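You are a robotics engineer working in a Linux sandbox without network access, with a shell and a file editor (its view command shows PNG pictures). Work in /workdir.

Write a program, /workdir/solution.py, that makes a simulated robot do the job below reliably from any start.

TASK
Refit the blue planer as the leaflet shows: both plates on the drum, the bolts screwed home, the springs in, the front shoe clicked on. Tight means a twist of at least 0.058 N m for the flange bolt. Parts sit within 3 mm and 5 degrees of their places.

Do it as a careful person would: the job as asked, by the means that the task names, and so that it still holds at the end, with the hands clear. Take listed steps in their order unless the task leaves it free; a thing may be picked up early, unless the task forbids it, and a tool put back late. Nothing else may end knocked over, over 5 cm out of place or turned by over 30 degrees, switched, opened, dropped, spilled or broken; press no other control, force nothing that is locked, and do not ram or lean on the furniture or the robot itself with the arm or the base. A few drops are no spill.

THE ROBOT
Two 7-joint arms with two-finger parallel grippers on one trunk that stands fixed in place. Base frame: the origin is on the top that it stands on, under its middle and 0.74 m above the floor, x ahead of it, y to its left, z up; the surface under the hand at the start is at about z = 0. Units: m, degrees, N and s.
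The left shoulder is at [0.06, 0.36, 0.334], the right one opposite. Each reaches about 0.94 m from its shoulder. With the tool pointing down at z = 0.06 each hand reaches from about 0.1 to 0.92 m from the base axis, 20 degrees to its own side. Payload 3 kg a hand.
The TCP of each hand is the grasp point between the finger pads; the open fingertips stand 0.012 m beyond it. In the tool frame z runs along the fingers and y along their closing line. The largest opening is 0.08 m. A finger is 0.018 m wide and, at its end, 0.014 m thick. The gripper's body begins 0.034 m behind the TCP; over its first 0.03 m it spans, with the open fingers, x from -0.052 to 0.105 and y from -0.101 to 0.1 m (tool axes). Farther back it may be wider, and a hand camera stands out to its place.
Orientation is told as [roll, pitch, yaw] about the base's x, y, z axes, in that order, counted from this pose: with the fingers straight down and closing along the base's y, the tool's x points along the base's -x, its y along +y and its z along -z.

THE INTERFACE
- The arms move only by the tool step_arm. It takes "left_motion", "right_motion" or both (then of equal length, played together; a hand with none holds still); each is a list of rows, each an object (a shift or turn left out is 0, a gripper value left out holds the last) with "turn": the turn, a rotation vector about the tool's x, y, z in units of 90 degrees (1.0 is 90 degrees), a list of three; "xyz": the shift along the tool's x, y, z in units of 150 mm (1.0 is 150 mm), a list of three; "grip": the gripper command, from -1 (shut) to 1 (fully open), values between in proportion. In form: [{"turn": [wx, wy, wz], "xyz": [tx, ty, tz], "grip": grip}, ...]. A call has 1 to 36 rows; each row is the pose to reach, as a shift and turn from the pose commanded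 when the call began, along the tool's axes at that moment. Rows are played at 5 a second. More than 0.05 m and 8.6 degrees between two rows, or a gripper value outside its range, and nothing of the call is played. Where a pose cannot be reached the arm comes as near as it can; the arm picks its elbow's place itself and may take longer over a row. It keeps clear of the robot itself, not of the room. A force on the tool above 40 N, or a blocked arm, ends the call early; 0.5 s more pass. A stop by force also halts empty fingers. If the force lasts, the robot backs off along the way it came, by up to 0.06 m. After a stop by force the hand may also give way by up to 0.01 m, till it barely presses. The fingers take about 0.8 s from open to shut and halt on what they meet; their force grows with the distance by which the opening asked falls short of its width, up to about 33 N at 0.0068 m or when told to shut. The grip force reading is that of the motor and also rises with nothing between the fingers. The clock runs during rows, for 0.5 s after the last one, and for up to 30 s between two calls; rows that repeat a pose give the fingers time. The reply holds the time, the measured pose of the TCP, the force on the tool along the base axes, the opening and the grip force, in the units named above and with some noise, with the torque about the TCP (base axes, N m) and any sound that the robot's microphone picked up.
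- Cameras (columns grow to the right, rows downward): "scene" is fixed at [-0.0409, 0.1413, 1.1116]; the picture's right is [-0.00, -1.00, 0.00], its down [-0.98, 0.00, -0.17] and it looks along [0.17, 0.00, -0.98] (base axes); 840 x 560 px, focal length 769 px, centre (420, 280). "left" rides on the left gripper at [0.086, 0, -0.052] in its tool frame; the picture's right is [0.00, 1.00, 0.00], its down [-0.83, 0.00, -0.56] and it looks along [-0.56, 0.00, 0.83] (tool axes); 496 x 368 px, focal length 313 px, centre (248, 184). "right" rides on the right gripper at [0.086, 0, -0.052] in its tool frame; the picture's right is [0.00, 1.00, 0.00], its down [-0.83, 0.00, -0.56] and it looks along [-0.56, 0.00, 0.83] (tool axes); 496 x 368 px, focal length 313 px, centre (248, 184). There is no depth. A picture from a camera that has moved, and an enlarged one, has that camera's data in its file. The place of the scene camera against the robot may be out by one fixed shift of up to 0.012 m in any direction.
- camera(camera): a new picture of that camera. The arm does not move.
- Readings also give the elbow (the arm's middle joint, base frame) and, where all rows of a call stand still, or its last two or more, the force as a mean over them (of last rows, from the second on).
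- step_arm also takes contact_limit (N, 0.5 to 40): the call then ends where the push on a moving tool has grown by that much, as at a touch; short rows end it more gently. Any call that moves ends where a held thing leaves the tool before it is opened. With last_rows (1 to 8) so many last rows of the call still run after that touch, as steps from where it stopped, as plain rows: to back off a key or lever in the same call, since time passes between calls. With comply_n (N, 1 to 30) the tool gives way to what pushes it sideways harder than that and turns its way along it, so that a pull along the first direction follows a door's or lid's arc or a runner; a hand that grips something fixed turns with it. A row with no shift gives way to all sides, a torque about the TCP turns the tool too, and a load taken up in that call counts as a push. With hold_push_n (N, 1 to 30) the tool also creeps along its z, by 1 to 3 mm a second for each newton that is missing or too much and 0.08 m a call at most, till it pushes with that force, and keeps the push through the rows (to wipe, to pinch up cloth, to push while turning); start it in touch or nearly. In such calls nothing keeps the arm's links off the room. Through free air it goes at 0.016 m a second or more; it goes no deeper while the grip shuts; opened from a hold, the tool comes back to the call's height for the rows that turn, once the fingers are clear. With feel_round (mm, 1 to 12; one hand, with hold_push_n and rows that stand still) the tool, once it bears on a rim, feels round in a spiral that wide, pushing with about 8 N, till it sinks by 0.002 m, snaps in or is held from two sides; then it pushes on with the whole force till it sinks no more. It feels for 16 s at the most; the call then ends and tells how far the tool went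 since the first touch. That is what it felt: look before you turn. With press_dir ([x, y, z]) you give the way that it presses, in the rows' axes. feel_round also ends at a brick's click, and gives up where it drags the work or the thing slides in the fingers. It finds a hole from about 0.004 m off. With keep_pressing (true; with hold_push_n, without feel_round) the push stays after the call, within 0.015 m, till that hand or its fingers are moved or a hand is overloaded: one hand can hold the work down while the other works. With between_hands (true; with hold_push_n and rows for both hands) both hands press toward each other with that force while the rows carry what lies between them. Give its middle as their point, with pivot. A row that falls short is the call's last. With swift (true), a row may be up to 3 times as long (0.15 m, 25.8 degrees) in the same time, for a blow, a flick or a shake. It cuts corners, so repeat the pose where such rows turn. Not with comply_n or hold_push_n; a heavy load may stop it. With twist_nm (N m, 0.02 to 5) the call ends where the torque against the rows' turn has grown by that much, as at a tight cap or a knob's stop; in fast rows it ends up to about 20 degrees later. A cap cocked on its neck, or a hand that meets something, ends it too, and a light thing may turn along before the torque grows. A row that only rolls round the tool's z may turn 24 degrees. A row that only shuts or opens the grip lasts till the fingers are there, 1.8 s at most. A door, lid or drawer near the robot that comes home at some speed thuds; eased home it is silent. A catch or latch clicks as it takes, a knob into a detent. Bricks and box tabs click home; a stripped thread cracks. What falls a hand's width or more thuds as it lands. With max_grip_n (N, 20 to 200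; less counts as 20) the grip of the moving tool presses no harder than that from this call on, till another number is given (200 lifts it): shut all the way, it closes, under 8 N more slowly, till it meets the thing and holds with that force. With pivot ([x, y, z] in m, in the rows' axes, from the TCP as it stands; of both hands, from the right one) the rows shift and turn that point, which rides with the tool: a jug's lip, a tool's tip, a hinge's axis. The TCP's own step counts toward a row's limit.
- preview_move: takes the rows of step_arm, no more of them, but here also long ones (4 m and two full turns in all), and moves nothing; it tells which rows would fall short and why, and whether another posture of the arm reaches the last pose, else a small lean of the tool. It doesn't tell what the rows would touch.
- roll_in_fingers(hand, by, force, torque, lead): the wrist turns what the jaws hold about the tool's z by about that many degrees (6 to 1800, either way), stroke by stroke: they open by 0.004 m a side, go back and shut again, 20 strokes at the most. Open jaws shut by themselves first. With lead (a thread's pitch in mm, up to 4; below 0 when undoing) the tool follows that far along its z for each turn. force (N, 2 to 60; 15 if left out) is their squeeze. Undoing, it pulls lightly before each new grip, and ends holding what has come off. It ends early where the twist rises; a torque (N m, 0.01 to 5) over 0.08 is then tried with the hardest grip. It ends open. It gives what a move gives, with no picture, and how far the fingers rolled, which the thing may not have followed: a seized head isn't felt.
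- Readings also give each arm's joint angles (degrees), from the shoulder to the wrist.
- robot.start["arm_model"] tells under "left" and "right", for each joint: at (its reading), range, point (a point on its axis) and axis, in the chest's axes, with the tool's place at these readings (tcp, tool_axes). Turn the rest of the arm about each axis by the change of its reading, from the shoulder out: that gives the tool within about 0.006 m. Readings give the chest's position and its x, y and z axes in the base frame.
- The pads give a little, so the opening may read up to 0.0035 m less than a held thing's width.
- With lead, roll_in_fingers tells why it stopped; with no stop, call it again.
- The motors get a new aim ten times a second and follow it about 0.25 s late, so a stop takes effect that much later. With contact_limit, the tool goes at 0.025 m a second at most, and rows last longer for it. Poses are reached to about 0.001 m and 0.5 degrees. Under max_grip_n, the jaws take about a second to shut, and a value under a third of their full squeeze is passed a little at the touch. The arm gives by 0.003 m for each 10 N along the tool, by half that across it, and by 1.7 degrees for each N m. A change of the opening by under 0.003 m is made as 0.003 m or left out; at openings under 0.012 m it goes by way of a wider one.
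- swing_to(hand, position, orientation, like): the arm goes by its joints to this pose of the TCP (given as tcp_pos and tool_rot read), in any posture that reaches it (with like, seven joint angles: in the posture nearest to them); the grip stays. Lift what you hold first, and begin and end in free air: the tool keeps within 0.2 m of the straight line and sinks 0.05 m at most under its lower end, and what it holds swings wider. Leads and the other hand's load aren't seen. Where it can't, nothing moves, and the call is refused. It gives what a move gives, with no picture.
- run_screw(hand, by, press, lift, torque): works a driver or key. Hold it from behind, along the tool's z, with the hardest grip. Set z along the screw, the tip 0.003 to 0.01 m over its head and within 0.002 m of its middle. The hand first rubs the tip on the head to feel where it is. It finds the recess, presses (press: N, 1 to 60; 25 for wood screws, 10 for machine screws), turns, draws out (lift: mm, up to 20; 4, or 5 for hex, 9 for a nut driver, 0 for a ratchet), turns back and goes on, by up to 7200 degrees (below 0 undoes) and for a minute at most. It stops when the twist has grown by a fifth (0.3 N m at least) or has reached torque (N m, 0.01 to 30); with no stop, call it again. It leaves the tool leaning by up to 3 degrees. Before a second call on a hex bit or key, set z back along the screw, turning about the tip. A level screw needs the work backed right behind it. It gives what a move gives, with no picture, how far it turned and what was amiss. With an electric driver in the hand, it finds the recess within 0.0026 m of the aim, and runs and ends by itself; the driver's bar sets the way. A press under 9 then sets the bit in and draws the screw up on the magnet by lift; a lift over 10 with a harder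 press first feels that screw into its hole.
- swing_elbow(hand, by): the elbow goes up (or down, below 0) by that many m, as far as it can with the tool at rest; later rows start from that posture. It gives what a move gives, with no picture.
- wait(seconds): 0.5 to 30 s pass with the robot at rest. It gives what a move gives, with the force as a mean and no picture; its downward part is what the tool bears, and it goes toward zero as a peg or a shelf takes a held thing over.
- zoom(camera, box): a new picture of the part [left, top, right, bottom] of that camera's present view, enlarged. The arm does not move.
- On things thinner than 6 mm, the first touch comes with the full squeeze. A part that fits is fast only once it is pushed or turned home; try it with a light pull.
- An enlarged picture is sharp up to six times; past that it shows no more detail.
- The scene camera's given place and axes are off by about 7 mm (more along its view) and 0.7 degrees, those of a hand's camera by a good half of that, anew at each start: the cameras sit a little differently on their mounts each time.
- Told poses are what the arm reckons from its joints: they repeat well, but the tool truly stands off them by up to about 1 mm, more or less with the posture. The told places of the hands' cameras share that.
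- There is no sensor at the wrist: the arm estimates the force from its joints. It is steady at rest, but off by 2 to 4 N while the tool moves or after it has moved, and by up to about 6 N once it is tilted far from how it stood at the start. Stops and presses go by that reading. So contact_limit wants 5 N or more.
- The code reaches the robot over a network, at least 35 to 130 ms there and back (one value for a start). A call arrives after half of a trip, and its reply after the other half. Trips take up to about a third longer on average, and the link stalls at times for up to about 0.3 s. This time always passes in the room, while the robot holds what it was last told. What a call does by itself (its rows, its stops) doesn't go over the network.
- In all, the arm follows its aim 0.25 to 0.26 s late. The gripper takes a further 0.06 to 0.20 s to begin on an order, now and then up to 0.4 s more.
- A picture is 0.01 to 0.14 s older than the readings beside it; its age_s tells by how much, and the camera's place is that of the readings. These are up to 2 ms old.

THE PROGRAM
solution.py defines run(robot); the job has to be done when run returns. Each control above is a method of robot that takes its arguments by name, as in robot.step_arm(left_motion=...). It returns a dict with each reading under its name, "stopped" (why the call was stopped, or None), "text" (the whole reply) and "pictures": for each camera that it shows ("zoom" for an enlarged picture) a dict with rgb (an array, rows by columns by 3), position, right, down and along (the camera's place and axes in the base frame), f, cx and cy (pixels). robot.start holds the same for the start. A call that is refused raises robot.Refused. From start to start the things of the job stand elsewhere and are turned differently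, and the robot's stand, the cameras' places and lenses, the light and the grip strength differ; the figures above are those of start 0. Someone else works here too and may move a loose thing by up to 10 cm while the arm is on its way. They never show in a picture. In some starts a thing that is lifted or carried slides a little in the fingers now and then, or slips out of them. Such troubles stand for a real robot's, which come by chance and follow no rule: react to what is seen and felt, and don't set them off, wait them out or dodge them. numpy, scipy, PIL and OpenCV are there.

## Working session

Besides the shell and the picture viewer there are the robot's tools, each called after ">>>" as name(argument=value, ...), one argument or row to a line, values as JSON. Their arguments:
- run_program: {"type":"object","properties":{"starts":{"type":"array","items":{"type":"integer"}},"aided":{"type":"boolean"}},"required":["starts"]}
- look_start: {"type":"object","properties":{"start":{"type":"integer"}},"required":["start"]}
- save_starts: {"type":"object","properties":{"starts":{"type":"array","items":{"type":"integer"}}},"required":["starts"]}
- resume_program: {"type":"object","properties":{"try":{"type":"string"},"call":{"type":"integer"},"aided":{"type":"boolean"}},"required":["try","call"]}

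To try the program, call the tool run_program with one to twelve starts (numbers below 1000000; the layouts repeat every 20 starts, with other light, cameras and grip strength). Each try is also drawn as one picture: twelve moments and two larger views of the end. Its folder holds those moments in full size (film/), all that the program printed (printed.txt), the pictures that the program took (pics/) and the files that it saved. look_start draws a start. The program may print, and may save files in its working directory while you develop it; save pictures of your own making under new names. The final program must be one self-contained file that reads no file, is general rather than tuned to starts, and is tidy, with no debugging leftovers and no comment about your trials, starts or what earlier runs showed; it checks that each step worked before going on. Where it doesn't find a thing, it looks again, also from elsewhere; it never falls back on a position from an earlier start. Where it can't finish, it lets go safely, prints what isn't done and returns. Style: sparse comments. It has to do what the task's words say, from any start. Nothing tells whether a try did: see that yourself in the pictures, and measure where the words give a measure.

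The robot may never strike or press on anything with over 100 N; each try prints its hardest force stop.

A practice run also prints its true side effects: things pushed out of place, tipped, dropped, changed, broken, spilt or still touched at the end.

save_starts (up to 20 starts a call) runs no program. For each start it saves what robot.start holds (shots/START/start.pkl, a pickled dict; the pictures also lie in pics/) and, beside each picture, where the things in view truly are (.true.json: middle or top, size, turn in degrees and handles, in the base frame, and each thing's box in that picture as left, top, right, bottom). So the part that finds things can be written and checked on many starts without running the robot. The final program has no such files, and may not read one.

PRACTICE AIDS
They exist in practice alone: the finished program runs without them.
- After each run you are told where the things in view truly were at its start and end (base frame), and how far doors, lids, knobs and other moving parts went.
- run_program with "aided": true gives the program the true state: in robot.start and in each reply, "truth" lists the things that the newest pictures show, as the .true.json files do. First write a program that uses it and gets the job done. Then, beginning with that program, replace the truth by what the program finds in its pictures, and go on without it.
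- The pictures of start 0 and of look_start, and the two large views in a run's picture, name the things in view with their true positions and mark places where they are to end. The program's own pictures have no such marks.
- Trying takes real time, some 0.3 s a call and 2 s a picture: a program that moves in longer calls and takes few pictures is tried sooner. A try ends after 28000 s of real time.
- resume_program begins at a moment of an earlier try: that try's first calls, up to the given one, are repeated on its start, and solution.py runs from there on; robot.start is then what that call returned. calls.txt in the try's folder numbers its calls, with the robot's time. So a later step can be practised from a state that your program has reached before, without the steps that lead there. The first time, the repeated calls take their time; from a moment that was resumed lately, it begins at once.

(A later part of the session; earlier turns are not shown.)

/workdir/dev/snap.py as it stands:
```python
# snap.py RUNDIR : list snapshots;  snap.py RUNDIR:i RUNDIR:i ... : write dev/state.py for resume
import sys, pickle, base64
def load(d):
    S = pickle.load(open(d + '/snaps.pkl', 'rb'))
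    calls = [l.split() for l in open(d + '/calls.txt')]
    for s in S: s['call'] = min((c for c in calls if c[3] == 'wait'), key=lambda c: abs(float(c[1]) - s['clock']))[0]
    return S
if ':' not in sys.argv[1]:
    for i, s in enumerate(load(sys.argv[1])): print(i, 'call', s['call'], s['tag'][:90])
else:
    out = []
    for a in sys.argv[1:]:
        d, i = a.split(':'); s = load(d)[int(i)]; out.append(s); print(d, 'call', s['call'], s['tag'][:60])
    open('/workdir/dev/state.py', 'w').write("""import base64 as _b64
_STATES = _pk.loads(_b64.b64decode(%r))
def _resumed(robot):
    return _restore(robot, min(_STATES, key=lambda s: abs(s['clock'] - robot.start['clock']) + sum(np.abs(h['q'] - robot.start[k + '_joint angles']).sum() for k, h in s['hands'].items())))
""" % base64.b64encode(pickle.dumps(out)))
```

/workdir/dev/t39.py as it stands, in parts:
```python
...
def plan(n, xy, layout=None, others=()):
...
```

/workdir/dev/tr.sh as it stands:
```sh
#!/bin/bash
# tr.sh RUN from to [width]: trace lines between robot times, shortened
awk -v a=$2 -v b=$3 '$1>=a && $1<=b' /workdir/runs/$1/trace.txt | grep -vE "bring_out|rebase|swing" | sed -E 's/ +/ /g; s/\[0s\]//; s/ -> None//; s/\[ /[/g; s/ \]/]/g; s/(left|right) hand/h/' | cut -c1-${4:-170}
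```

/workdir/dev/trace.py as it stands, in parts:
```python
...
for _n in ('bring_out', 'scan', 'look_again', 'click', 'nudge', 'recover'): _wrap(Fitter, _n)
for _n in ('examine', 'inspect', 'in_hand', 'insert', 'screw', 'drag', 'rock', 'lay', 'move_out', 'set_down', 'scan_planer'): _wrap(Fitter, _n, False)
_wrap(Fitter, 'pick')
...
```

```bash
cd /workdir && cat > dev/moves.sh <<'EOF'
#!/bin/bash
# moves.sh RUN...: the shifting steps with what was seen after them
for d in "$@"; do echo "== $d"; grep -E "look_again \(|(drag|rock|lay|move_out|push)  -> \[|examine  -> [a-z]|PRINT|in_hand|left the|passed its" /workdir/runs/$d/trace.txt | sed -E 's/ +/ /g; s/\[ /[/g; s/ \]/]/g; s/\) -> None.*//; s/\[[0-9]+s\]//' | grep -v in_hand | cut -c1-${W:-135}; done
EOF
chmod +x dev/moves.sh; sed -i "s/'drag', 'rock', 'lay'/'drag', 'push', 'rock', 'lay'/" dev/trace.py; dev/moves.sh 059_start100 059_start106 059_start107 059_start118
```

```text
== 059_start100
 52 examine -> front shoe@[-137.1 -160.7 -138.2] yaw 6 tilt 41 err [0.3 -0.3 -0.3] tilt 42 [0.39, 1.37, 1.37]  
 83 examine -> spring@[-129.8 -62. -137.5] yaw 118 tilt 0 err [0.9 -0.6 0.3] tilt 0 [1.58, 1.16, 1.36]  
 128 examine -> spring@[-113.6 -31.5 -137.5] yaw -59 tilt 0 err [1.2 -0.2 0.3] tilt 0 [2.14]  
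 141 look_again (spring@[-113.9 -31.3 -137.5] yaw -55 tilt 0 err [0.9 0.1 0.3] tilt 0
 248 look_again (spring@[-130.1 -61.4 -137.5] yaw 116 tilt 0 err [0.7 -0.2 0.4] tilt 0
 258 drag -> [-175.1 -61.4 -137.5]  
 272 examine -> spring@[-151.3 -54.7 -138.8] yaw -87 tilt 93 err [1.5 -0.5 1.1] tilt 90 [0.66, 0.91, 0.55]  
 311 look_again (spring@[-151.3 -54.6 -138.8] yaw -87 tilt 93 err [1.5 -0.4 1.1] tilt 90
 320 drag -> [-176.3 -54.6 -138.8]  
 342 examine -> spring@[-175.7 -54.1 -143.1] yaw 106 tilt 61 err [1.1 0.2 -1.2] tilt 118 [1.3, 0.76, 1.94]  
 400 look_again (spring@[-175.7 -53. -143.1] yaw 108 tilt 61 err [1.1 1.3 -1.2] tilt 118
 428 move_out -> [20. -250. -152.]  
 442 examine -> spring@[21.1 -249.3 -144.8] yaw -148 tilt 92 err [1.5 0.5 1.1] tilt 90 [1.7, 0.64, 1.66]  
 442 PRINT Setback: there is no way to grip the spring.
 531 examine -> front shoe@[-137.6 -160.1 -139.1] yaw 6 tilt 42 err [-0.6 0.3 -0.9] tilt 42 [0.23, 1.37, 1.35]  
 591 examine -> clamp plate@[-132.6 188.2 -130.3] yaw 0 tilt 0 err [-0.1 0.5 -0.1] tilt 0 [0.74, 1.37, 0.69]  
 621 examine -> setting plate@[-132.7 240.4 -130.9] yaw -0 tilt 0 err [-0.3 0.8 0.3] tilt 0 [1.38, 0.9, 0.52]  
 652 examine -> bolt@[-185.7 174.3 -144.6] yaw 92 tilt 102 err [-0.2 0.6 0.6] tilt 102 [0.35, 1.33, 1.33]  
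 684 examine -> bolt@[-116.1 145.1 -129.7] yaw 0 tilt 0 err [-0.5 0.5 0.5] tilt 0 [0.53, 1.41]  
 719 examine -> bolt@[-130.6 121.1 -130.1] yaw -0 tilt 0 err [0. 0.5 0.1] tilt 0 [0.52, 1.43]  
 776 examine -> spring@[19.5 -249.7 -145.] yaw -60 tilt 91 err [-0.3 0.9 1.2] tilt 90 [1.45, 0.7, 1.54]  
 839 look_again (spring@[19.6 -249.6 -145.] yaw -59 tilt 91 err [-0.2 1. 1.1] tilt 90
 855 PRINT Setback: the spring cannot be set down.
 904 examine -> spring@[22.1 -247.2 -145.] yaw 67 tilt 89 err [1.5 0.6 0.9] tilt 90 [1.82, 0.64, 1.85]  
 941 look_again (spring@[21.1 -247. -145.] yaw 122 tilt 89 err [0.5 0.8 0.9] tilt 90
 976 lay -> [0. 130. 13.3]  
 992 look_again (spring@[5.5 138.1 21.8] yaw -120 tilt 0 err [1.7 -0.1 0.7] tilt 0
 1036 examine -> front shoe@[-137.2 -160.5 -137.9] yaw 6 tilt 42 err [0.3 -0.2 -0.] tilt 42 [0.32, 1.33, 1.32]  
 1066 look_again (front shoe@[-137.4 -160.5 -138.] yaw 6 tilt 41 err [0.2 -0.2 -0.2] tilt 42
 1074 drag -> [-137.4 -172.5 -138.]  
 1098 examine -> front shoe@[-136.9 -174.1 -138.] yaw 6 tilt 42 err [0.6 0.2 -0.2] tilt 42 [0.26, 1.32, 1.32]  
 1126 look_again (front shoe@[-136.8 -174. -138.1] yaw 6 tilt 42 err [0.7 0.3 -0.3] tilt 42
 1135 rock -> [-138.1 -163.2 -135.5]  
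 1156 examine -> front shoe@[-138.3 -162.7 -135.7] yaw 7 tilt 0 err [0.2 -0.4 -0.8] tilt 0 [0.28, 0.22, 1.35]  
 1182 look_again (front shoe@[-138.1 -162.7 -135.6] yaw 7 tilt 0 err [0.4 -0.4 -0.7] tilt 0
== 059_start106
 51 examine -> front shoe@[-125.8 -144.9 -133.2] yaw 91 tilt 8 err [-0.2 -0.7 -1.8] tilt 8 [0.3, 1.5, 1.5]  
 83 examine -> spring@[-127.4 -61.3 -137.5] yaw 116 tilt 0 err [0.2 -1.1 -0.2] tilt 0 [2.0]  
 101 examine -> spring@[-114. -31.3 -137.5] yaw 57 tilt 0 err [-0.3 -1.1 -0.2] tilt 0 [2.29]  
 116 look_again (spring@[-114.2 -30.8 -137.5] yaw 57 tilt 0 err [-0.5 -0.6 -0.2] tilt 0
 201 look_again (spring@[-127.4 -60.9 -137.5] yaw 114 tilt 0 err [0.1 -0.6 -0.2] tilt 0
 231 examine -> spring@[-159.4 -61.4 -135.8] yaw -61 tilt 11 err [1.1 -0.1 1.5] tilt 0 [1.11, 1.11, 1.62]  
 258 look_again (spring@[-161.1 -61.5 -137.5] yaw -59 tilt 0 err [-0.6 -0.2 -0.2] tilt 0
 294 look_again (front shoe@[-125.9 -145. -132.4] yaw 91 tilt 8 err [-0.4 -0.7 -1.1] tilt 8
== 059_start107
 50 examine -> front shoe@[-138.6 -163. -138.6] yaw 3 tilt 42 err [0.9 -0.4 -0.1] tilt 42 [0.18, 1.36, 1.36]  
 83 examine -> spring@[-127. -60. -137.5] yaw 116 tilt 0 err [1.2 -0.4 0.8] tilt 0 [1.96]  
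 101 examine -> spring@[-114.4 -31.2 -137.5] yaw 56 tilt 0 err [0.7 -0.6 0.8] tilt 0 [2.22]  
 115 look_again (spring@[-114.4 -30.7 -137.5] yaw 56 tilt 0 err [0.7 -0.1 0.8] tilt 0
 207 look_again (spring@[-127.1 -59.7 -137.5] yaw 114 tilt 0 err [0.6 -0.1 0.7] tilt 0
 237 examine -> spring@[-158.9 -59.9 -136.8] yaw 176 tilt 10 err [2.7 -0.5 1.4] tilt 0 [1.29, 1.14, 1.73]  
 255 look_again (spring@[-159. -60. -136.9] yaw 176 tilt 10 err [2.7 -0.6 1.3] tilt 0
 299 look_again (front shoe@[-138.6 -162.8 -138.3] yaw 3 tilt 42 err [0.7 -0.3 0.] tilt 42
 306 drag -> [-138.6 -174.8 -138.3]  
 321 examine -> front shoe@[-137.7 -177.5 -138.3] yaw 5 tilt 42 err [0.6 0.1 0.] tilt 42 [0.18, 1.33, 1.33]  
 338 look_again (front shoe@[-137.7 -177.2 -138.1] yaw 5 tilt 42 err [0.6 0.4 0.3] tilt 42
 347 rock -> [-138.6 -166.5 -135.5]  
 361 examine -> front shoe@[-137.6 -167.4 -135.8] yaw 5 tilt 0 err [0.7 0.2 -0.5] tilt 0 [0.26, 0.28, 1.45]  
 375 look_again (front shoe@[-137.5 -167.4 -135.9] yaw 5 tilt 0 err [0.9 0.2 -0.5] tilt 0
== 059_start118
 48 examine -> front shoe@[-146. -140.5 -133.4] yaw 6 tilt 51 err [-0.8 1.6 -0.5] tilt 51 [0.25, 1.25, 1.25]  
 79 examine -> spring@[-152.3 -30.1 -137.5] yaw 59 tilt 0 err [-0.7 1. -0.6] tilt 0 [2.16]  
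 96 examine -> spring@[-133. -60.9 -137.5] yaw 119 tilt 0 err [-0.3 1.3 -0.6] tilt 0 [2.09]  
 106 look_again (spring@[-152.3 -30.1 -137.5] yaw 61 tilt 0 err [-0.7 1. -0.6] tilt 0
 205 look_again (spring@[-133.2 -60.8 -137.5] yaw 119 tilt 0 err [-0.5 1.7 -0.6] tilt 0
 227 examine -> spring@[-159.5 -60.7 -136.4] yaw -57 tilt 11 err [1.2 1.6 0.5] tilt 0 [1.48, 1.2, 1.8]  
 248 look_again (spring@[-161. -60.7 -137.5] yaw -57 tilt 0 err [-0.4 1.7 -0.6] tilt 0
 279 look_again (front shoe@[-145.7 -140.4 -132.8] yaw 6 tilt 51 err [-0.6 2.3 0.2] tilt 51
 288 drag -> [-169.7 -164.4 -132.8]  
 302 examine -> front shoe@[-161.8 -165.1 -137.8] yaw 3 tilt 42 err [-0.6 1.4 -0.7] tilt 42 [0.19, 1.26, 1.26]  
 319 look_again (front shoe@[-161.5 -165.2 -137.4] yaw 3 tilt 42 err [-0.3 1.3 -0.3] tilt 42
 326 drag -> [-173.5 -165.2 -137.4]  
 339 examine -> front shoe@[-166.4 -165.2 -138.4] yaw 5 tilt 42 err [-0.2 1.3 -1.4] tilt 42 [0.23, 1.34, 1.34]  
 356 look_again (front shoe@[-166.3 -164.8 -138.] yaw 5 tilt 42 err [-0.1 1.7 -1.] tilt 42
 363 drag -> [-178.3 -164.8 -138.]  
 376 examine -> front shoe@[-170.4 -164.8 -138.2] yaw 5 tilt 42 err [-0.1 1.7 -1.1] tilt 42 [0.24, 1.36, 1.36]  
 393 look_again (front shoe@[-170.2 -165. -138.1] yaw 5 tilt 42 err [-0. 1.5 -1.] tilt 42
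 401 rock -> [-171.4 -153.8 -135.5]  
 419 examine -> front shoe@[-171.7 -153.4 -136.2] yaw 5 tilt 0 err [-0.6 2.1 -2.2] tilt 0 [0.29, 0.29, 1.51]  
 434 look_again (front shoe@[-171.4 -153.3 -136.1] yaw 5 tilt 0 err [-0.2 2.2 -2.] tilt 0
```

```bash
cd /workdir && dev/moves.sh 059_start117 059_start137 059_start112 2>/dev/null | head -90
```

```text
== 059_start117
 50 examine -> front shoe@[-134.9 -153.4 -136.1] yaw 158 tilt 0 err [-1.4 0.7 -1.] tilt 0 [0.29, 0.31, 1.5]  
 73 examine -> spring@[-151.5 -56.4 -133.2] yaw -61 tilt 10 err [-0.9 0.7 4.9] tilt 0 [0.81, 0.77, 1.44]  
 123 examine -> spring@[-113.8 -31.4 -137.5] yaw 119 tilt 0 err [-1.2 0.7 0.5] tilt 0 [2.27]  
 132 look_again (spring@[-113.8 -31.3 -137.5] yaw 119 tilt 0 err [-1.1 0.8 0.5] tilt 0
 170 look_again (spring@[-151.9 -56.6 -137.5] yaw -60 tilt 0 err [-1.3 0.5 0.4] tilt 0
 226 look_again (front shoe@[-134.5 -153.4 -135.9] yaw 158 tilt 0 err [-1.1 0.6 -0.9] tilt 0
 237 drag -> [-98.5 -189.4 -135.9]  
 258 examine -> front shoe@[-99.2 -190.5 -135.4] yaw 158 tilt 0 err [-1.8 0.4 -0.4] tilt 0 [0.25, 0.27, 1.31]  
 285 look_again (front shoe@[-99.1 -190.6 -135.2] yaw 158 tilt 0 err [-1.7 0.3 -0.2] tilt 0
 292 drag -> [-87.1 -190.6 -135.2]  
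 310 examine -> front shoe@[-84.8 -191.1 -135.4] yaw 158 tilt 0 err [-1.5 0.8 -0.4] tilt 0 [0.2, 0.25, 1.33]  
 342 look_again (front shoe@[-84.7 -191. -135.5] yaw 158 tilt 0 err [-1.3 0.9 -0.5] tilt 0
== 059_start137
 52 examine -> front shoe@[-134.4 -153.4 -135.6] yaw 158 tilt 0 err [0.6 0.1 -0.7] tilt 0 [0.25, 0.27, 1.35]  
 76 examine -> spring@[-150.3 -56.6 -135.5] yaw -61 tilt 10 err [2. -0.1 2.4] tilt 0 [1.05, 0.73, 1.47]  
 125 examine -> spring@[-113.6 -31.8 -137.5] yaw 123 tilt 0 err [0.8 -0.4 0.4] tilt 0 [2.22]  
 135 look_again (spring@[-113.2 -31.9 -137.5] yaw 119 tilt 0 err [1.2 -0.4 0.4] tilt 0
 169 look_again (spring@[-151.4 -56.5 -137.5] yaw -62 tilt 0 err [1.4 -0.1 0.4] tilt 0
 214 look_again (front shoe@[-134.6 -153.4 -135.8] yaw 158 tilt 0 err [0.5 -0.1 -0.9] tilt 0
 226 drag -> [-98.6 -189.4 -135.8]  
 245 examine -> front shoe@[-97.9 -191.6 -135.6] yaw 158 tilt 0 err [0.2 0.5 -0.7] tilt 0 [0.21, 1.25, 1.25]  
 283 look_again (front shoe@[-97.9 -191.9 -135.6] yaw 158 tilt 0 err [0.1 0.3 -0.7] tilt 0
== 059_start112
 52 examine -> front shoe@[-134.1 -146.9 -134.2] yaw -74 tilt 42 err [-0.9 -0.6 -0.2] tilt 42 [0.22, 1.37, 1.37]  
 91 examine -> spring@[-105.1 -55.1 -137.5] yaw 115 tilt 0 err [0.2 -0.8 0.4] tilt 0 [2.05]  
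 111 examine -> spring@[-155.8 -51.8 -135.5] yaw -180 tilt 9 err [0.5 -0.5 2.5] tilt 0 [1.49, 1.28, 1.83]  
 143 look_again (spring@[-156.4 -52. -137.5] yaw -178 tilt 0 err [-0.1 -0.6 0.4] tilt 0
 256 look_again (spring@[-105.1 -55.1 -137.5] yaw 115 tilt 0 err [0.3 -1.1 0.3] tilt 0
 270 drag -> [-175.1 -55.1 -137.5]  
 301 examine -> spring@[-138.8 -57.7 -137.5] yaw 118 tilt 0 err [-0.4 -0.7 0.4] tilt 0 [2.04]  
 332 look_again (spring@[-138.8 -57.7 -137.5] yaw 118 tilt 0 err [-0.4 -0.7 0.4] tilt 0
 360 examine -> spring@[-151.7 -57.8 -136.2] yaw -55 tilt 10 err [0.8 -0.8 1.7] tilt 0 [1.62, 1.06, 1.89]  
 379 look_again (spring@[-151.8 -58.2 -136.9] yaw -54 tilt 9 err [0.6 -1.1 1.1] tilt 0
 419 look_again (front shoe@[-134.1 -147.2 -134.4] yaw -74 tilt 42 err [-0.9 -0.9 -0.5] tilt 42
 429 drag -> [-98.1 -171.2 -134.4]  
 444 examine -> front shoe@[-110.2 -168. -138.7] yaw 98 tilt 42 err [-1.1 -0.7 -0.8] tilt 42 [0.25, 1.27, 1.27]  
 475 look_again (front shoe@[-109.9 -168.2 -138.5] yaw 98 tilt 42 err [-0.8 -0.9 -0.6] tilt 42
 482 drag -> [-97.9 -168.2 -138.5]  
 502 examine -> front shoe@[-98.4 -167.8 -138.3] yaw 97 tilt 42 err [-1.3 -0.5 -0.4] tilt 42 [0.26, 1.27, 1.27]  
 537 look_again (front shoe@[-98.4 -167.5 -138.3] yaw 98 tilt 42 err [-1.2 -0.2 -0.4] tilt 42
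 546 rock -> [-109.3 -169.2 -135.5]  
 568 examine -> front shoe@[-108.7 -169.1 -135.7] yaw 97 tilt 0 err [-0.6 -0.8 -0.7] tilt 0 [0.2, 0.26, 1.41]  
 586 look_again (front shoe@[-108.8 -169. -135.5] yaw 97 tilt 0 err [-0.6 -0.8 -0.6] tilt 0
 603 stop: stopped (left hand): the held thing left the ['heard: thud'] at [-1.09 -62.01 197.77] F [-0.3 0.3 -0.6] o 0.0
 603 insert RAISED Trouble the left arm was stopped: stopped (left hand): the held thing left the tool; the commanded pose is now the m
 603 PRINT Setback: the left arm was stopped: stopped (left hand): the held thing left the tool; the commanded pose is now the measured
 696 examine -> front shoe@[105.2 -133.1 -126.] yaw 127 tilt 166 err [-0.6 -1.2 -0.3] tilt 166 [0.55, 1.47, 1.47]  
 751 look_again (front shoe@[105.5 -133.1 -126.] yaw 127 tilt 166 err [-0.3 -1.2 -0.3] tilt 166
 774 move_out -> [20. -250. -152.]  
 792 examine -> front shoe@[19.8 -253.6 -135.4] yaw 97 tilt 180 err [-1.2 -1.5 -0.5] tilt 180 [0.22, 1.46, 1.46]  
 827 PRINT Setback: there is no way to grip the front shoe.
 929 examine -> clamp plate@[-132.6 188.5 -129.9] yaw -0 tilt 0 err [-0.3 0.7 0.3] tilt 0 [0.74, 1.37, 0.65]  
 952 examine -> setting plate@[-132.3 240.2 -130.9] yaw -0 tilt 0 err [-0.1 0.4 0.3] tilt 0 [1.39, 0.94, 0.61]  
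 983 examine -> bolt@[-115.9 145.1 -129.4] yaw 0 tilt 0 err [-0.4 0.4 0.8] tilt 0 [0.61, 1.57]  
 1016 examine -> bolt@[-130.6 121.3 -129.7] yaw -0 tilt 0 err [-0.1 0.5 0.5] tilt 0 [0.54, 1.52]  
 1049 examine -> bolt@[-145.4 145.6 -130.2] yaw 0 tilt 0 err [0.1 0.8 0.] tilt 0 [0.58, 1.54]  
 1092 examine -> front shoe@[19.4 -253.6 -135.6] yaw 97 tilt 180 err [-0.1 0. -0.4] tilt 180 [0.21, 1.45, 1.45]  
 1173 look_again (front shoe@[19.6 -253.5 -135.1] yaw 97 tilt 180 err [0.1 0.1 0.1] tilt 180
 1198 move_out -> [160. -110. -152.]  
 1211 examine -> front shoe@[160.2 -110.2 -135.1] yaw 8 tilt 180 err [0.3 0.8 -0.1] tilt 180 [0.3, 1.44, 1.44]  
 1211 PRINT Setback: there is no way to grip the front shoe.
 1292 examine -> clamp plate@[-132.8 187.8 -130.] yaw 0 tilt 0 err [-0.1 -0.9 -0.3] tilt 0 [0.73, 1.31, 0.61]  
 1320 examine -> setting plate@[-133.1 240. -130.7] yaw -0 tilt 0 err [-0.3 -0.7 -0.] tilt 0 [1.39, 1.03, 0.43]  
 1350 examine -> bolt@[-116. 144.9 -129.6] yaw 0 tilt 0 err [-0.3 -0.8 0.1] tilt 0 [0.64, 1.63]  
 1380 examine -> bolt@[-130.9 121.2 -129.4] yaw 0 tilt 0 err [-0.3 -0.5 0.3] tilt 0 [0.67, 1.6]  
 1415 examine -> bolt@[-145.9 145. -129.6] yaw 0 tilt 0 err [-0.3 -0.7 0.1] tilt 0 [0.61, 1.65]  
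 1449 examine -> front shoe@[160.4 -109.7 -135.4] yaw 8 tilt 180 err [-0.4 -0.8 -0.7] tilt 180 [0.23, 1.49, 1.49]  
 1502 look_again (front shoe@[160.4 -109.8 -135.2] yaw 8 tilt 180 err [-0.3 -0.9 -0.5] tilt 180
 1531 move_out -> [20. -250. -152.]  
 1573 examine -> front shoe@[20.4 -250.6 -135.4] yaw 98 tilt 180 err [-0.6 -0.5 -0.5] tilt 180 [0.19, 1.47, 1.47]  
 1573 PRINT Setback: there is no way to grip the front shoe.
 1673 examine -> clamp plate@[-132.4 188.3 -129.7] yaw -0 tilt 0 err [-0. 0.5 0.5] tilt 0 [0.71, 1.36, 0.68]  
 1698 examine -> setting plate@[-132.3 240.5 -130.8] yaw -0 tilt 0 err [-0.1 0.7 0.4] tilt 0 [1.4, 0.9, 0.68]  
 1729 examine -> bolt@[-115.6 145.3 -129.6] yaw -0 tilt 0 err [-0.1 0.6 0.6] tilt 0 [0.6, 1.56]  
 1760 examine -> bolt@[-130.8 121.2 -129.7] yaw 0 tilt 0 err [-0.2 0.4 0.5] tilt 0 [0.57, 1.53]  
 1782 PRINT CAPPED
```

```bash
cd /workdir && dev/tr.sh 059_start100 160 260 230; echo; dev/tr.sh 059_start100 440 480 230; echo; dev/tr.sh 059_start100 776 870 230; echo; dev/tr.sh 059_start112 590 830 230;  dev/tr.sh 059_start112 1090 1215 230
```

```text
 160 insert [1s] 
 165 inspect -> spring@[-21.7 -56.3 -3.4] yaw 60 tilt 0 err [1.1 -0.4 1.5] tilt 0 [2.16] [2s] 
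 168 lay [11s] 
 168 move_out [2s] 
 248 look_again (spring@[-130.1 -61.4 -137.5] yaw 116 tilt 0 err [0.7 -0.2 0.4] tilt 0) [1.54, 1.58]  
 252 stop: row 5 (h): touche now lies on the row at [-126.47 -52.93 -117.03] F [0.5 -0.2 1.7] o 0.0
 253 stop: row 3 (h): touche now lies on the row at [-126.47 -52.93 -117.03] F [1.5 0.1 1.6] o 0.0
 258 drag -> [-175.1 -61.4 -137.5] [8s] 

 442 examine -> spring@[21.1 -249.3 -144.8] yaw -148 tilt 92 err [1.5 0.5 1.1] tilt 90 [1.7, 0.64, 1.66] [25s] 
 442 scan ([20. -250. -152.]) [25s] 
 442 lay [1s] 
 442 move_out  
 442 drag [2s] 
 442 PRINT Setback: there is no way to grip the spring.
 472 recover ()  

 776 examine -> spring@[19.5 -249.7 -145.] yaw -60 tilt 91 err [-0.3 0.9 1.2] tilt 90 [1.45, 0.7, 1.54] [26s] 
 776 scan ([-43. -205. -140.]) [26s] 
 776 lay [2s] 
 820 scan ([160. -110. -152.])  
 839 look_again (spring@[19.6 -249.6 -145.] yaw -59 tilt 91 err [-0.2 1. 1.1] tilt 90) [1.79, 1.63] [1s] 
 845 pick (grip spring@[19.6 -249.6 -145.] yaw -59 tilt 91 err [-0.2 -1. -30.9] tilt 90 tool [20.1 -248.7 -136.6 -9.4 18.5 53.4] w 17 o 24.3) [1s] 
 855 in_hand -> [5.5 3.2 10.6 60.3 63.9 114.8] [1s] slid [-5.5 -1.1 15.3 154.2 71.1 59.]
 855 set_down RAISED NoWay the spring cannot be set down []
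 855 move_out RAISED NoWay the spring cannot be set down []
 855 PRINT Setback: the spring cannot be set down.
 869 recover ()  

 593 pick (grip front shoe@[-108.8 -169. -135.5] yaw 97 tilt 0 err [-0.6 -0.7 -32.6] tilt 0 tool [-108.9 -167.9 -110.8 -17. 14.9 96.2] w 58 o 65.0) [1s] 
 603 stop: stopped (h): the held thing left the ['heard: thud'] at [-1.09 -62.01 197.77] F [-0.3 0.3 -0.6] o 0.0
 603 insert RAISED Trouble the left arm was stopped: stopped (h): the held thing left the tool; the commanded pose is now the measured one []
 603 PRINT Setback: the left arm was stopped: stopped (h): the held thing left the tool; the commanded pose is now the measured one.
 606 recover ()  
 612 scan_planer [0.81, 1.16, 1.18] [23s] 
 639 scan_planer [0.87, 0.82, 0.9] [17s] 
 660 scan_planer [0.74, 0.89, 1.0] [15s] 
 696 examine -> front shoe@[105.2 -133.1 -126.] yaw 127 tilt 166 err [-0.6 -1.2 -0.3] tilt 166 [0.55, 1.47, 1.47] [24s] 
 696 scan ([96.4 -130.9 -135.], False) [24s] 
 696 scan ([-13. -85. -140.]) [24s] 
 696 lay  
 738 scan ([20. -250. -152.])  
 751 look_again (front shoe@[105.5 -133.1 -126.] yaw 127 tilt 166 err [-0.3 -1.2 -0.3] tilt 166) [1.18, 1.38] [1s] 
 758 pick (grip front shoe@[105.5 -133.1 -126.] yaw 127 tilt 166 err [-0.3 -1.1 -32.3] tilt 166 tool [105.1 -133.2 -131.6 0. -0. 127.] w 58 o 65.1) [1s] 
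 774 set_down  
 774 move_out -> [20. -250. -152.] [7s] 
 792 examine -> front shoe@[19.8 -253.6 -135.4] yaw 97 tilt 180 err [-1.2 -1.5 -0.5] tilt 180 [0.22, 1.46, 1.46] [23s] 
 792 scan ([20. -250. -152.]) [23s] 
 822 scan ([160. -110. -152.])  
 827 scan ([-120. -180. -152.])  
 827 lay [8s] 
 827 move_out  
 827 drag [18s] 
 827 PRINT Setback: there is no way to grip the front shoe.
 1092 examine -> front shoe@[19.4 -253.6 -135.6] yaw 97 tilt 180 err [-0.1 0. -0.4] tilt 180 [0.21, 1.45, 1.45] [24s] 
 1092 scan ([10.7 -216.1 -135.], False) [25s] 
 1092 scan ([17. -85. -140.]) [25s] 
 1124 scan ([160. -110. -152.])  
 1135 scan ([-50. 380. -152.])  
 1142 scan ([-260. 240. -152.])  
 1142 lay [21s] 
 1173 look_again (front shoe@[19.6 -253.5 -135.1] yaw 97 tilt 180 err [0.1 0.1 0.1] tilt 180) [1.29, 1.39] [1s] 
 1180 pick (grip front shoe@[19.6 -253.5 -135.1] yaw 97 tilt 180 err [1.2 1.1 -30.9] tilt 180 tool [15.2 -220.3 -137.5 -8.6 7.5 97.] w 58 o 65.0) [1s] 
 1194 stop: row 10 (h): touche now lies on the r at [194.4 -105.06 -136.54] F [0.2 0.8 2.5] o 57.5
 1198 set_down  
 1198 move_out -> [160. -110. -152.] [3s] 
 1211 examine -> front shoe@[160.2 -110.2 -135.1] yaw 8 tilt 180 err [0.3 0.8 -0.1] tilt 180 [0.3, 1.44, 1.44] [19s] 
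 1211 scan ([160. -110. -152.]) [19s] 
 1211 lay  
 1211 move_out  
 1211 drag [4s] 
 1211 PRINT Setback: there is no way to grip the front shoe.
```

```bash
cd /workdir && awk '$2>165 && $2<250' runs/059_start100/calls.txt | cut -c1-150 | head -40; ls runs/059_start100; python3 dev/snap.py runs/059_start100 
```

```text
87 165.1 s step_arm
88 165.2 s zoom
89 168.2 s wait
90 186.5 s preview_move
91 186.6 s preview_move
92 186.8 s preview_move
93 187.0 s preview_move
94 187.2 s preview_move
95 187.4 s preview_move
96 187.5 s preview_move
97 187.7 s preview_move
98 187.9 s preview_move
99 188.1 s preview_move
100 188.3 s preview_move
101 188.5 s preview_move
102 218.6 s preview_move
103 225.4 s preview_move
104 229.9 s preview_move
105 239.7 s preview_move
106 239.9 s preview_move
107 240.0 s preview_move
108 240.1 s preview_move
109 240.2 s preview_move
110 242.0 s step_arm
111 244.7 s swing_to
112 244.8 s preview_move
113 247.8 s step_arm
114 247.9 s zoom
115 249.9 s step_arm
calls.txt
film
film.png
pics
printed.txt
snaps.pkl
solution.py
trace.txt
views.pkl
0 call 23 fetch (spring, [-22.  -56.    3.5   0.    0.    0. ])
1 call 89 fetch (spring, [ 22.  -56.    3.5   0.    0.    0. ])
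2 call 277 fetch (spring, [ 22.  -56.    3.5   0.    0.    0. ])
3 call 507 fetch (spring, [ 22.  -56.    3.5   0.    0.    0. ])
4 call 596 fetch (front shoe, [  0.  -56.   13.5   0.    0.    0. ])
```

```bash
cd /workdir/dev && cat > t42.py <<'EOF'
from t39 import *
plan(0, (-129.8, -62.0)); plan(0, (-129.8, -61.4))
EOF
OMP_NUM_THREADS=1 OPENBLAS_NUM_THREADS=1 python3 t42.py
```

```text
(144, 200) (-129.8, -62.0) drag/shift [ 0. -0.  0.] o[-45.   0.   0.] [79]
(144, 200) (-129.8, -61.4) drag/shift [ 0. -0.  0.] o[-45.   0.   0.] [75]
```

```bash
cd /workdir && for r in 106 107 118 112; do grep -E "scan \(\[-1[4-6].* -(5|6)[0-9]\." runs/059_start$r/trace.txt | cut -c1-80; done
```

```text
  231 scan ([-162.4  -60.9 -137.5]) -> None  [15s] 
  237 scan ([-162.1  -59.7 -137.5]) -> None  [15s] 
  227 scan ([-163.2  -60.8 -137.5]) -> None  [17s] 
  360 scan ([-153.8  -57.7 -137.5]) -> None  [15s] 
```

```bash
cd /workdir && cat dev/build.sh && wc -l src/* && cat src/10_shift.py
```

```text
#!/bin/bash
# build.sh [extra files...] : concatenates src/*.py (+ extras) into solution.py ; lib.py = src only
cd /workdir; cat src/*.py > dev/lib.py; cat src/*.py "$@" > solution.py
cd /tmp && python3 -c "import runpy; runpy.run_path('/workdir/solution.py')" && echo built
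  201 src/01_math.py
  125 src/02_models.py
  291 src/03_vision.py
   91 src/04_kinematics.py
  128 src/05_hand.py
   51 src/06_calib.py
  202 src/07_room.py
  178 src/08_search.py
  290 src/09_work.py
  248 src/10_shift.py
  135 src/11_fit.py
 1940 total


# ---------------------------------------------------------------- parts that lie awkwardly

# Tilts at which a part stays on the bench, each with the tilts from which it falls there.
STANDS = {SETTING: {0: (0, 15, -15)}, CLAMP: {0: (0, 15, -15)}, BOLT: {0: (0,), 69: (68, 78), 110: (102, 118)},
          SPRING: {0: (0, 16), 90: (90,)}, SHOE: {0: (0,), 56: (56, 78), 90: (87,), 180: (180,)}}
PERCH = np.array([0, 130, SOLE])


def leans(thing):
    return thing.kind is SHOE and 20 < thing.tilt < 70


def rocking(shoe):
    """The poses of a leaning shoe, high side at +y, as it turns up about the tips of its pegs."""
    T, pegs = shoe.pose @ rz(180 * (shoe.pose[2, 1] < 0)), at(z=-SHOE.height)
    return [T @ pegs @ rx(-a) @ inv(pegs) for a in np.linspace(-4, heading(T[2, 2:0:-1]), 16)]


def resting(thing, T, spot):
    """The part turned as in T, with its middle over the spot and its foot as high as that."""
    copy = Thing(thing.kind, T, real=thing.real)
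    copy.pose = at(*(spot - copy.middle)[:2], spot[2] - copy.corners[:, 2].min()) @ T
    return copy


def level(thing):
    """A flat part as it comes to lie on the bench; a leaning shoe is taken to be rocked onto its pegs."""
    T = rocking(thing)[-1] if thing.kind is SHOE and thing.tilt < 70 else thing.pose
    over = rx(180 * (thing.kind is SHOE and thing.tilt > 110))
    return resting(thing, rz(heading(T[:3, 0])) @ over, np.r_[carry(T, thing.kind.middle)[:2], BENCH])


class Shifter(Porter):
    """Gets a part into a place and a pose from which it can be taken to its seat."""

    def handy(self, ways, goals=None, need=3.5):
        """Whether one of these grips could be taken with ease, and would then serve for the goals."""
        ways = (grip for grip in self.roomy(ways, [(7, need)], 1) if goals is None or self.serves(grip, goals))
        return any(map(self.within_reach, islice(ways, 20)))

    def distances(self, thing, shift=(0, 0, 0)):
        """How far a part would be from each thing round it after this shift."""
        points = carry(thing.pose, thing.kind.shape.points[::2]) + shift
        return np.r_[outside(points, FIXTURES).max(0).min(0),
                     [t.kind.shape.distance(carry(inv(t.pose), points)).min() for t in self.besides(thing)]]

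    @lru_cache(2)
    def open_places(self, hand):
        """Places on the bench, first those where this hand can lean the most ways."""
        def ways(spot):
            tools = [[at(*spot + 25 * UP) @ R @ DOWN for R in turned(ry(lean), 360, 60)] for lean in (-28, 0, 45)]
            counts = [sum(has_room(T, 30, 1) and self.can_reach(at(z=HOVER) @ T, [T]) for T in row) for row in tools]
            return np.sqrt(counts).sum()

        spots = box(range(-260, 181, 70), range(-250, 501, 70), (BENCH,))
        spots = [spot for spot in spots[self.on_bench(spots)] if floors(spot, 45).max() == BENCH]
        return sorted(spots, key=lambda spot: -ways(spot))

    def clearings(self, thing):
        """Open places with room for this part, well apart and not yet tried often."""
        taken = []
        for spot in self.open_places(self.hand):
            if all(np.linalg.norm(spot - other) > 110 for other in taken) and sum(s is spot for s in self.visited) < 4:
                if (np.linalg.norm(self.unseen - spot, axis=1) < 50).any():
                    self.scan(spot)
                if all(np.linalg.norm(spot - t.middle) > thing.kind.radius + t.kind.radius + 25
                       for t in self.besides(thing)):
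                    taken.append(spot)
                    yield spot

    def stations(self, thing, spot, goals, steps):
        """The goals at a spot on the bench from which a part gets to further goals in so many steps."""
        kind, poses = thing.kind, []
        if tuple(spot) not in goals.stations:
            for (rest, tilts), yaw in product(STANDS[kind].items(), range(0, 360, 30)):
                copy = resting(thing, rz(yaw) @ ry(rest), spot)
                if not (copy.lying and goals.seated) and self.handy(grips(copy, True), goals):
                    for tilt in tilts:
                        T = resting(thing, rz(yaw) @ ry(tilt), spot).pose
                        poses += turned_on(T, 360 if kind in PLATES else 180)
            goals.stations[tuple(spot)] = Goals(poses)
        found = goals.stations[tuple(spot)]
        return self.stations(thing, spot, found, steps - 1) if steps > 1 else found

    def upright(self, thing, seat):
        """A round part goes to its seat by way of the rear sole, where the hand can lean far to stand it up."""
        return self.stations(thing, PERCH, seat, 1) if thing.kind.round else seat

    def lay(self, thing, seat):
        """Set a part down in the open so that it takes the fewest further grips to its seat."""
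        ways, goals = list(self.roomy(grips(thing))), self.upright(thing, seat)
        if thing.kind.round and self.bring(ways, goals):
            return PERCH
        for steps in (1, 2) if any(map(self.within_reach, ways)) else ():
            for spot in islice(self.clearings(thing), 3):
                if self.bring(ways, self.stations(thing, spot, goals, steps)):
                    self.visited.append(spot)
                    return spot
        return None

    def move_out(self, thing, seat):
        """Take a part out of a tight corner as it lies."""
        if any(np.linalg.norm((spot - thing.middle)[:2]) < 45 for spot in self.visited):
            return None
        ways = list(self.roomy(pinches(thing) + (grips(thing) if thing.kind is SHOE else [])))
        for spot in islice(self.clearings(thing), 3) if any(map(self.within_reach, ways)) else ():
            copies = [resting(thing, rz(yaw) @ thing.pose, spot) for yaw in range(0, 360, 30)]
            if thing.kind.round:
                goals = self.stations(thing, spot, self.upright(thing, seat), 2)
                poses = [c.pose for c in copies if self.handy(grips(c, True), goals)]
            else:
                poses = [c.pose for c in copies if self.handy(grips(level(c), True))]
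            if self.bring(ways, Goals(poses)):
                self.visited.append(spot)
                return spot
        return None

    def shifted(self, thing, shift):
        """A part as it would be after a shift, or None if it has no place there."""
        kind, end = thing.kind, thing.middle + shift
        fall = thing.corners[:, 2].min() - floors(end).max()
        if fall > 40 or not self.on_bench(end[None])[0] or kind.round and floors(end, -4).max() < floors(end, 4).max():
            return None
        if kind.round:
            return Thing(kind, at(*shift[:2], -max(0.0, fall)) @ thing.pose, real=thing)
        copy = Thing(kind, at(*shift) @ thing.pose, real=thing)
        if self.distances(level(copy))[1:].min() > 3:
            return level(copy)
        return copy if kind in PLATES and (thing.tilt < 8 or abs(unit(shift) @ thing.pose[:3, 0]) > 0.9) else None

    def shifts(self, thing):
        """Straight free ways along which a part can slide, the shortest first, and the part at their ends."""
        now = self.distances(thing).clip(None, 2.5) - 0.3
        steps, ride = span(100, 5) if thing.kind.round else span(132, 12), 3 * UP * (thing.kind in PLATES)
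        for shift in sorted(box(steps, steps, (0,)), key=np.linalg.norm)[1:]:
            copy, way = self.shifted(thing, shift), np.linspace(shift, 0.15 * shift, 6) + ride
            if copy and all((self.distances(thing, part) > now).all() for part in way):
                yield shift, copy

    def presses(self, thing, tools, opening, path):
        """Those tool poses from which the hand has room and reach for a path of shifts."""
        for need, tool in product((3, 1), sorted(tools, key=swerve)):
            poses = [at(*shift) @ tool for shift in path]
            if (all(has_room(T, opening, need, self.besides(thing)) for T in poses)
                    and self.can_reach(at(z=HOVER) @ poses[0], poses)):
                yield poses

    def touches(self, thing):
        """Openings, each with the tool's poses in which both fingertips or one of them can bear on a part."""
        kind, tips = thing.kind, [(0, (0, 6, -6, 10, -10)), (76, (45, -45))]
        if kind is SHOE and thing.tilt < 70:
            tops = [carry(rocking(thing)[1], (0, 29, 0)) if thing.tilt > 20 else thing.pose[:3, 3]]
            tips = [(SPREAD * (thing.tilt <= 20), (0,))]
        else:
            points = carry(thing.pose, kind.shape.points)
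            tops = [np.r_[p[:2], points[np.hypot(*(points - p).T[:2]) < kind.width / 2 + 7, 2].max()]
                    for p in carry(thing.pose, kind.middle + box((0,) if kind.round else (0, -28, 28), (0,), (0,)))]
        for top, (opening, asides) in product(tops, tips):
            tools = [at(*top) @ rz(yaw) @ at(y=aside) @ leaning(tilt, 0)
                     for yaw, aside, tilt in product(range(0, 360, 15), asides, range(-30, 41, 10))]
            tools = [poses[0] for poses in islice(self.presses(thing, tools, opening, [np.zeros(3)]), 40)]
            if tools:
                yield opening, tools

    def slides(self, thing):
        """Shifts that bring a part to where it can be gripped, then those that at least get it off its tray."""
        def handy(part):
            return self.handy(grips(part, True) if part.kind is SHOE else pinches(part, (-30, 0, 30), (0,)))

        if thing.kind is SHOE and abs(thing.pose[2, 1]) > 0.95:
            # A shoe on its long edge is tipped toward its pegs.
            yield -20 * thing.pose[:3, 2]
        lower = []
        for shift, copy in islice(self.shifts(thing), 0 if handy(thing) and not leans(thing) else 200):
            if handy(copy):
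                yield shift
            elif copy.corners[:, 2].min() < thing.corners[:, 2].min() - 4:
                lower.append(shift)
        yield from lower

    def drag(self, thing, _):
        """Slide a part under the fingertips."""
        hand, touches = self.hand, list(self.touches(thing))
        for shift in self.slides(thing) if touches else ():
            back = 4 * unit(shift)
            for opening, tools in touches:
                for poses in islice(self.presses(thing, tools, opening, [-back, shift / 2, shift]), 3):
                    if self.approach(poses[0], poses[1:], opening):
                        self.look_again(thing)
                        hand.move(at(z=5) @ poses[0], speed=40)
                        hand.feel(at(z=-3) @ poses[0], 6, 10)
                        way = shift + 0.75 * back
                        if thing.kind.round:
                            hand.play(polyline(hand.aim, [at(*T, -1.5) @ hand.aim for T in ((0, 0), way[:2])], 2, 3))
                        else:
                            hand.wipe([at(*way) @ hand.aim])
                        return thing.middle + shift
        return None

    def push(self, spring, goals):
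        """Push a standing spring along its floor with the side of the fingers, which keeps it on its feet."""
        hand = self.hand
        ends = [(shift, copy) for shift, copy in self.shifts(spring) if copy.middle[2] > spring.middle[2] - 3][:60]
        for shift in islice((shift for shift, copy in ends if self.handy(grips(copy), goals, 2.5)), 8):
            behind, way = at(*spring.middle + 8.5 * UP) @ rz(heading(shift)) @ at(-19), shift + 2.5 * unit(shift)
            tools = [behind @ at(y=aside) @ leaning(tilt, depth) @ rz(spin) for depth, aside, tilt, spin in product(
                (11, 7.5, 5), (0, 5, -5, 10, -10), (0, 10, 20, 30), (0, 180))]
            for poses in islice(self.presses(spring, tools, 0, np.linspace(0, way, 4)), 3):
                if self.approach(poses[0], poses[1:], 0):
                    self.look_again(spring)
                    if hand.feel(poses[0], 6, 15):
                        raise Trouble('the fingers met something on their way to the spring')
                    hand.move(poses[-1], at(*shift) @ poses[0], speed=12)
                    return spring.middle + shift
        return None

    def rock(self, shoe, _):
        """Stand a leaning shoe on its pegs: one fingertip leads its high side down till both bear on it."""
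        hand, copy = self.hand, self.shifted(shoe, np.zeros(3))
        if not copy or not self.handy(grips(copy, True)):
            return None
        turns = rocking(shoe)
        path = [carry(T, (0, 26, 0)) - carry(turns[-1], (0, 26, 0)) for T in turns]
        tools = [turns[-1] @ rz(yaw) @ leaning(tilt, 0) for yaw, tilt in product((0, 180), range(-30, 31, 10))]
        for poses in islice(self.presses(shoe, tools, SPREAD, path), 3):
            if self.approach(poses[0], poses[-1:], SPREAD):
                self.look_again(shoe)
                hand.move(at(z=3) @ poses[0], speed=40)
                hand.play(poses + poses[-1:])
                hand.feel(at(z=-8) @ hand.aim, 6, 10)
                return copy.middle
        return None

    def shift(self, things, goals):
        """Improve matters for one of the parts, and find it again."""
        for thing in things:
            gentle = {SPRING: [self.push] * (thing.tilt < 20),
                      SHOE: [self.rock] * leans(thing) + [self.drag] * (thing.tilt < 70)}.get(thing.kind, [])
            for way in [self.lay, *gentle, self.move_out, self.drag]:
                spot = way(thing, goals)
                if spot is not None:
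                    self.hand.move(at(z=5) @ self.hand.aim, speed=10)
                    self.hand.move(at(z=HOVER) @ self.hand.aim, speed=50)
                    self.things = self.besides(thing)
                    return self.scan_planer(thing.kind, spot) if spot is PERCH else self.scan(spot)
        raise NoWay(f'there is no way to grip the {things[0].kind.name}')
```

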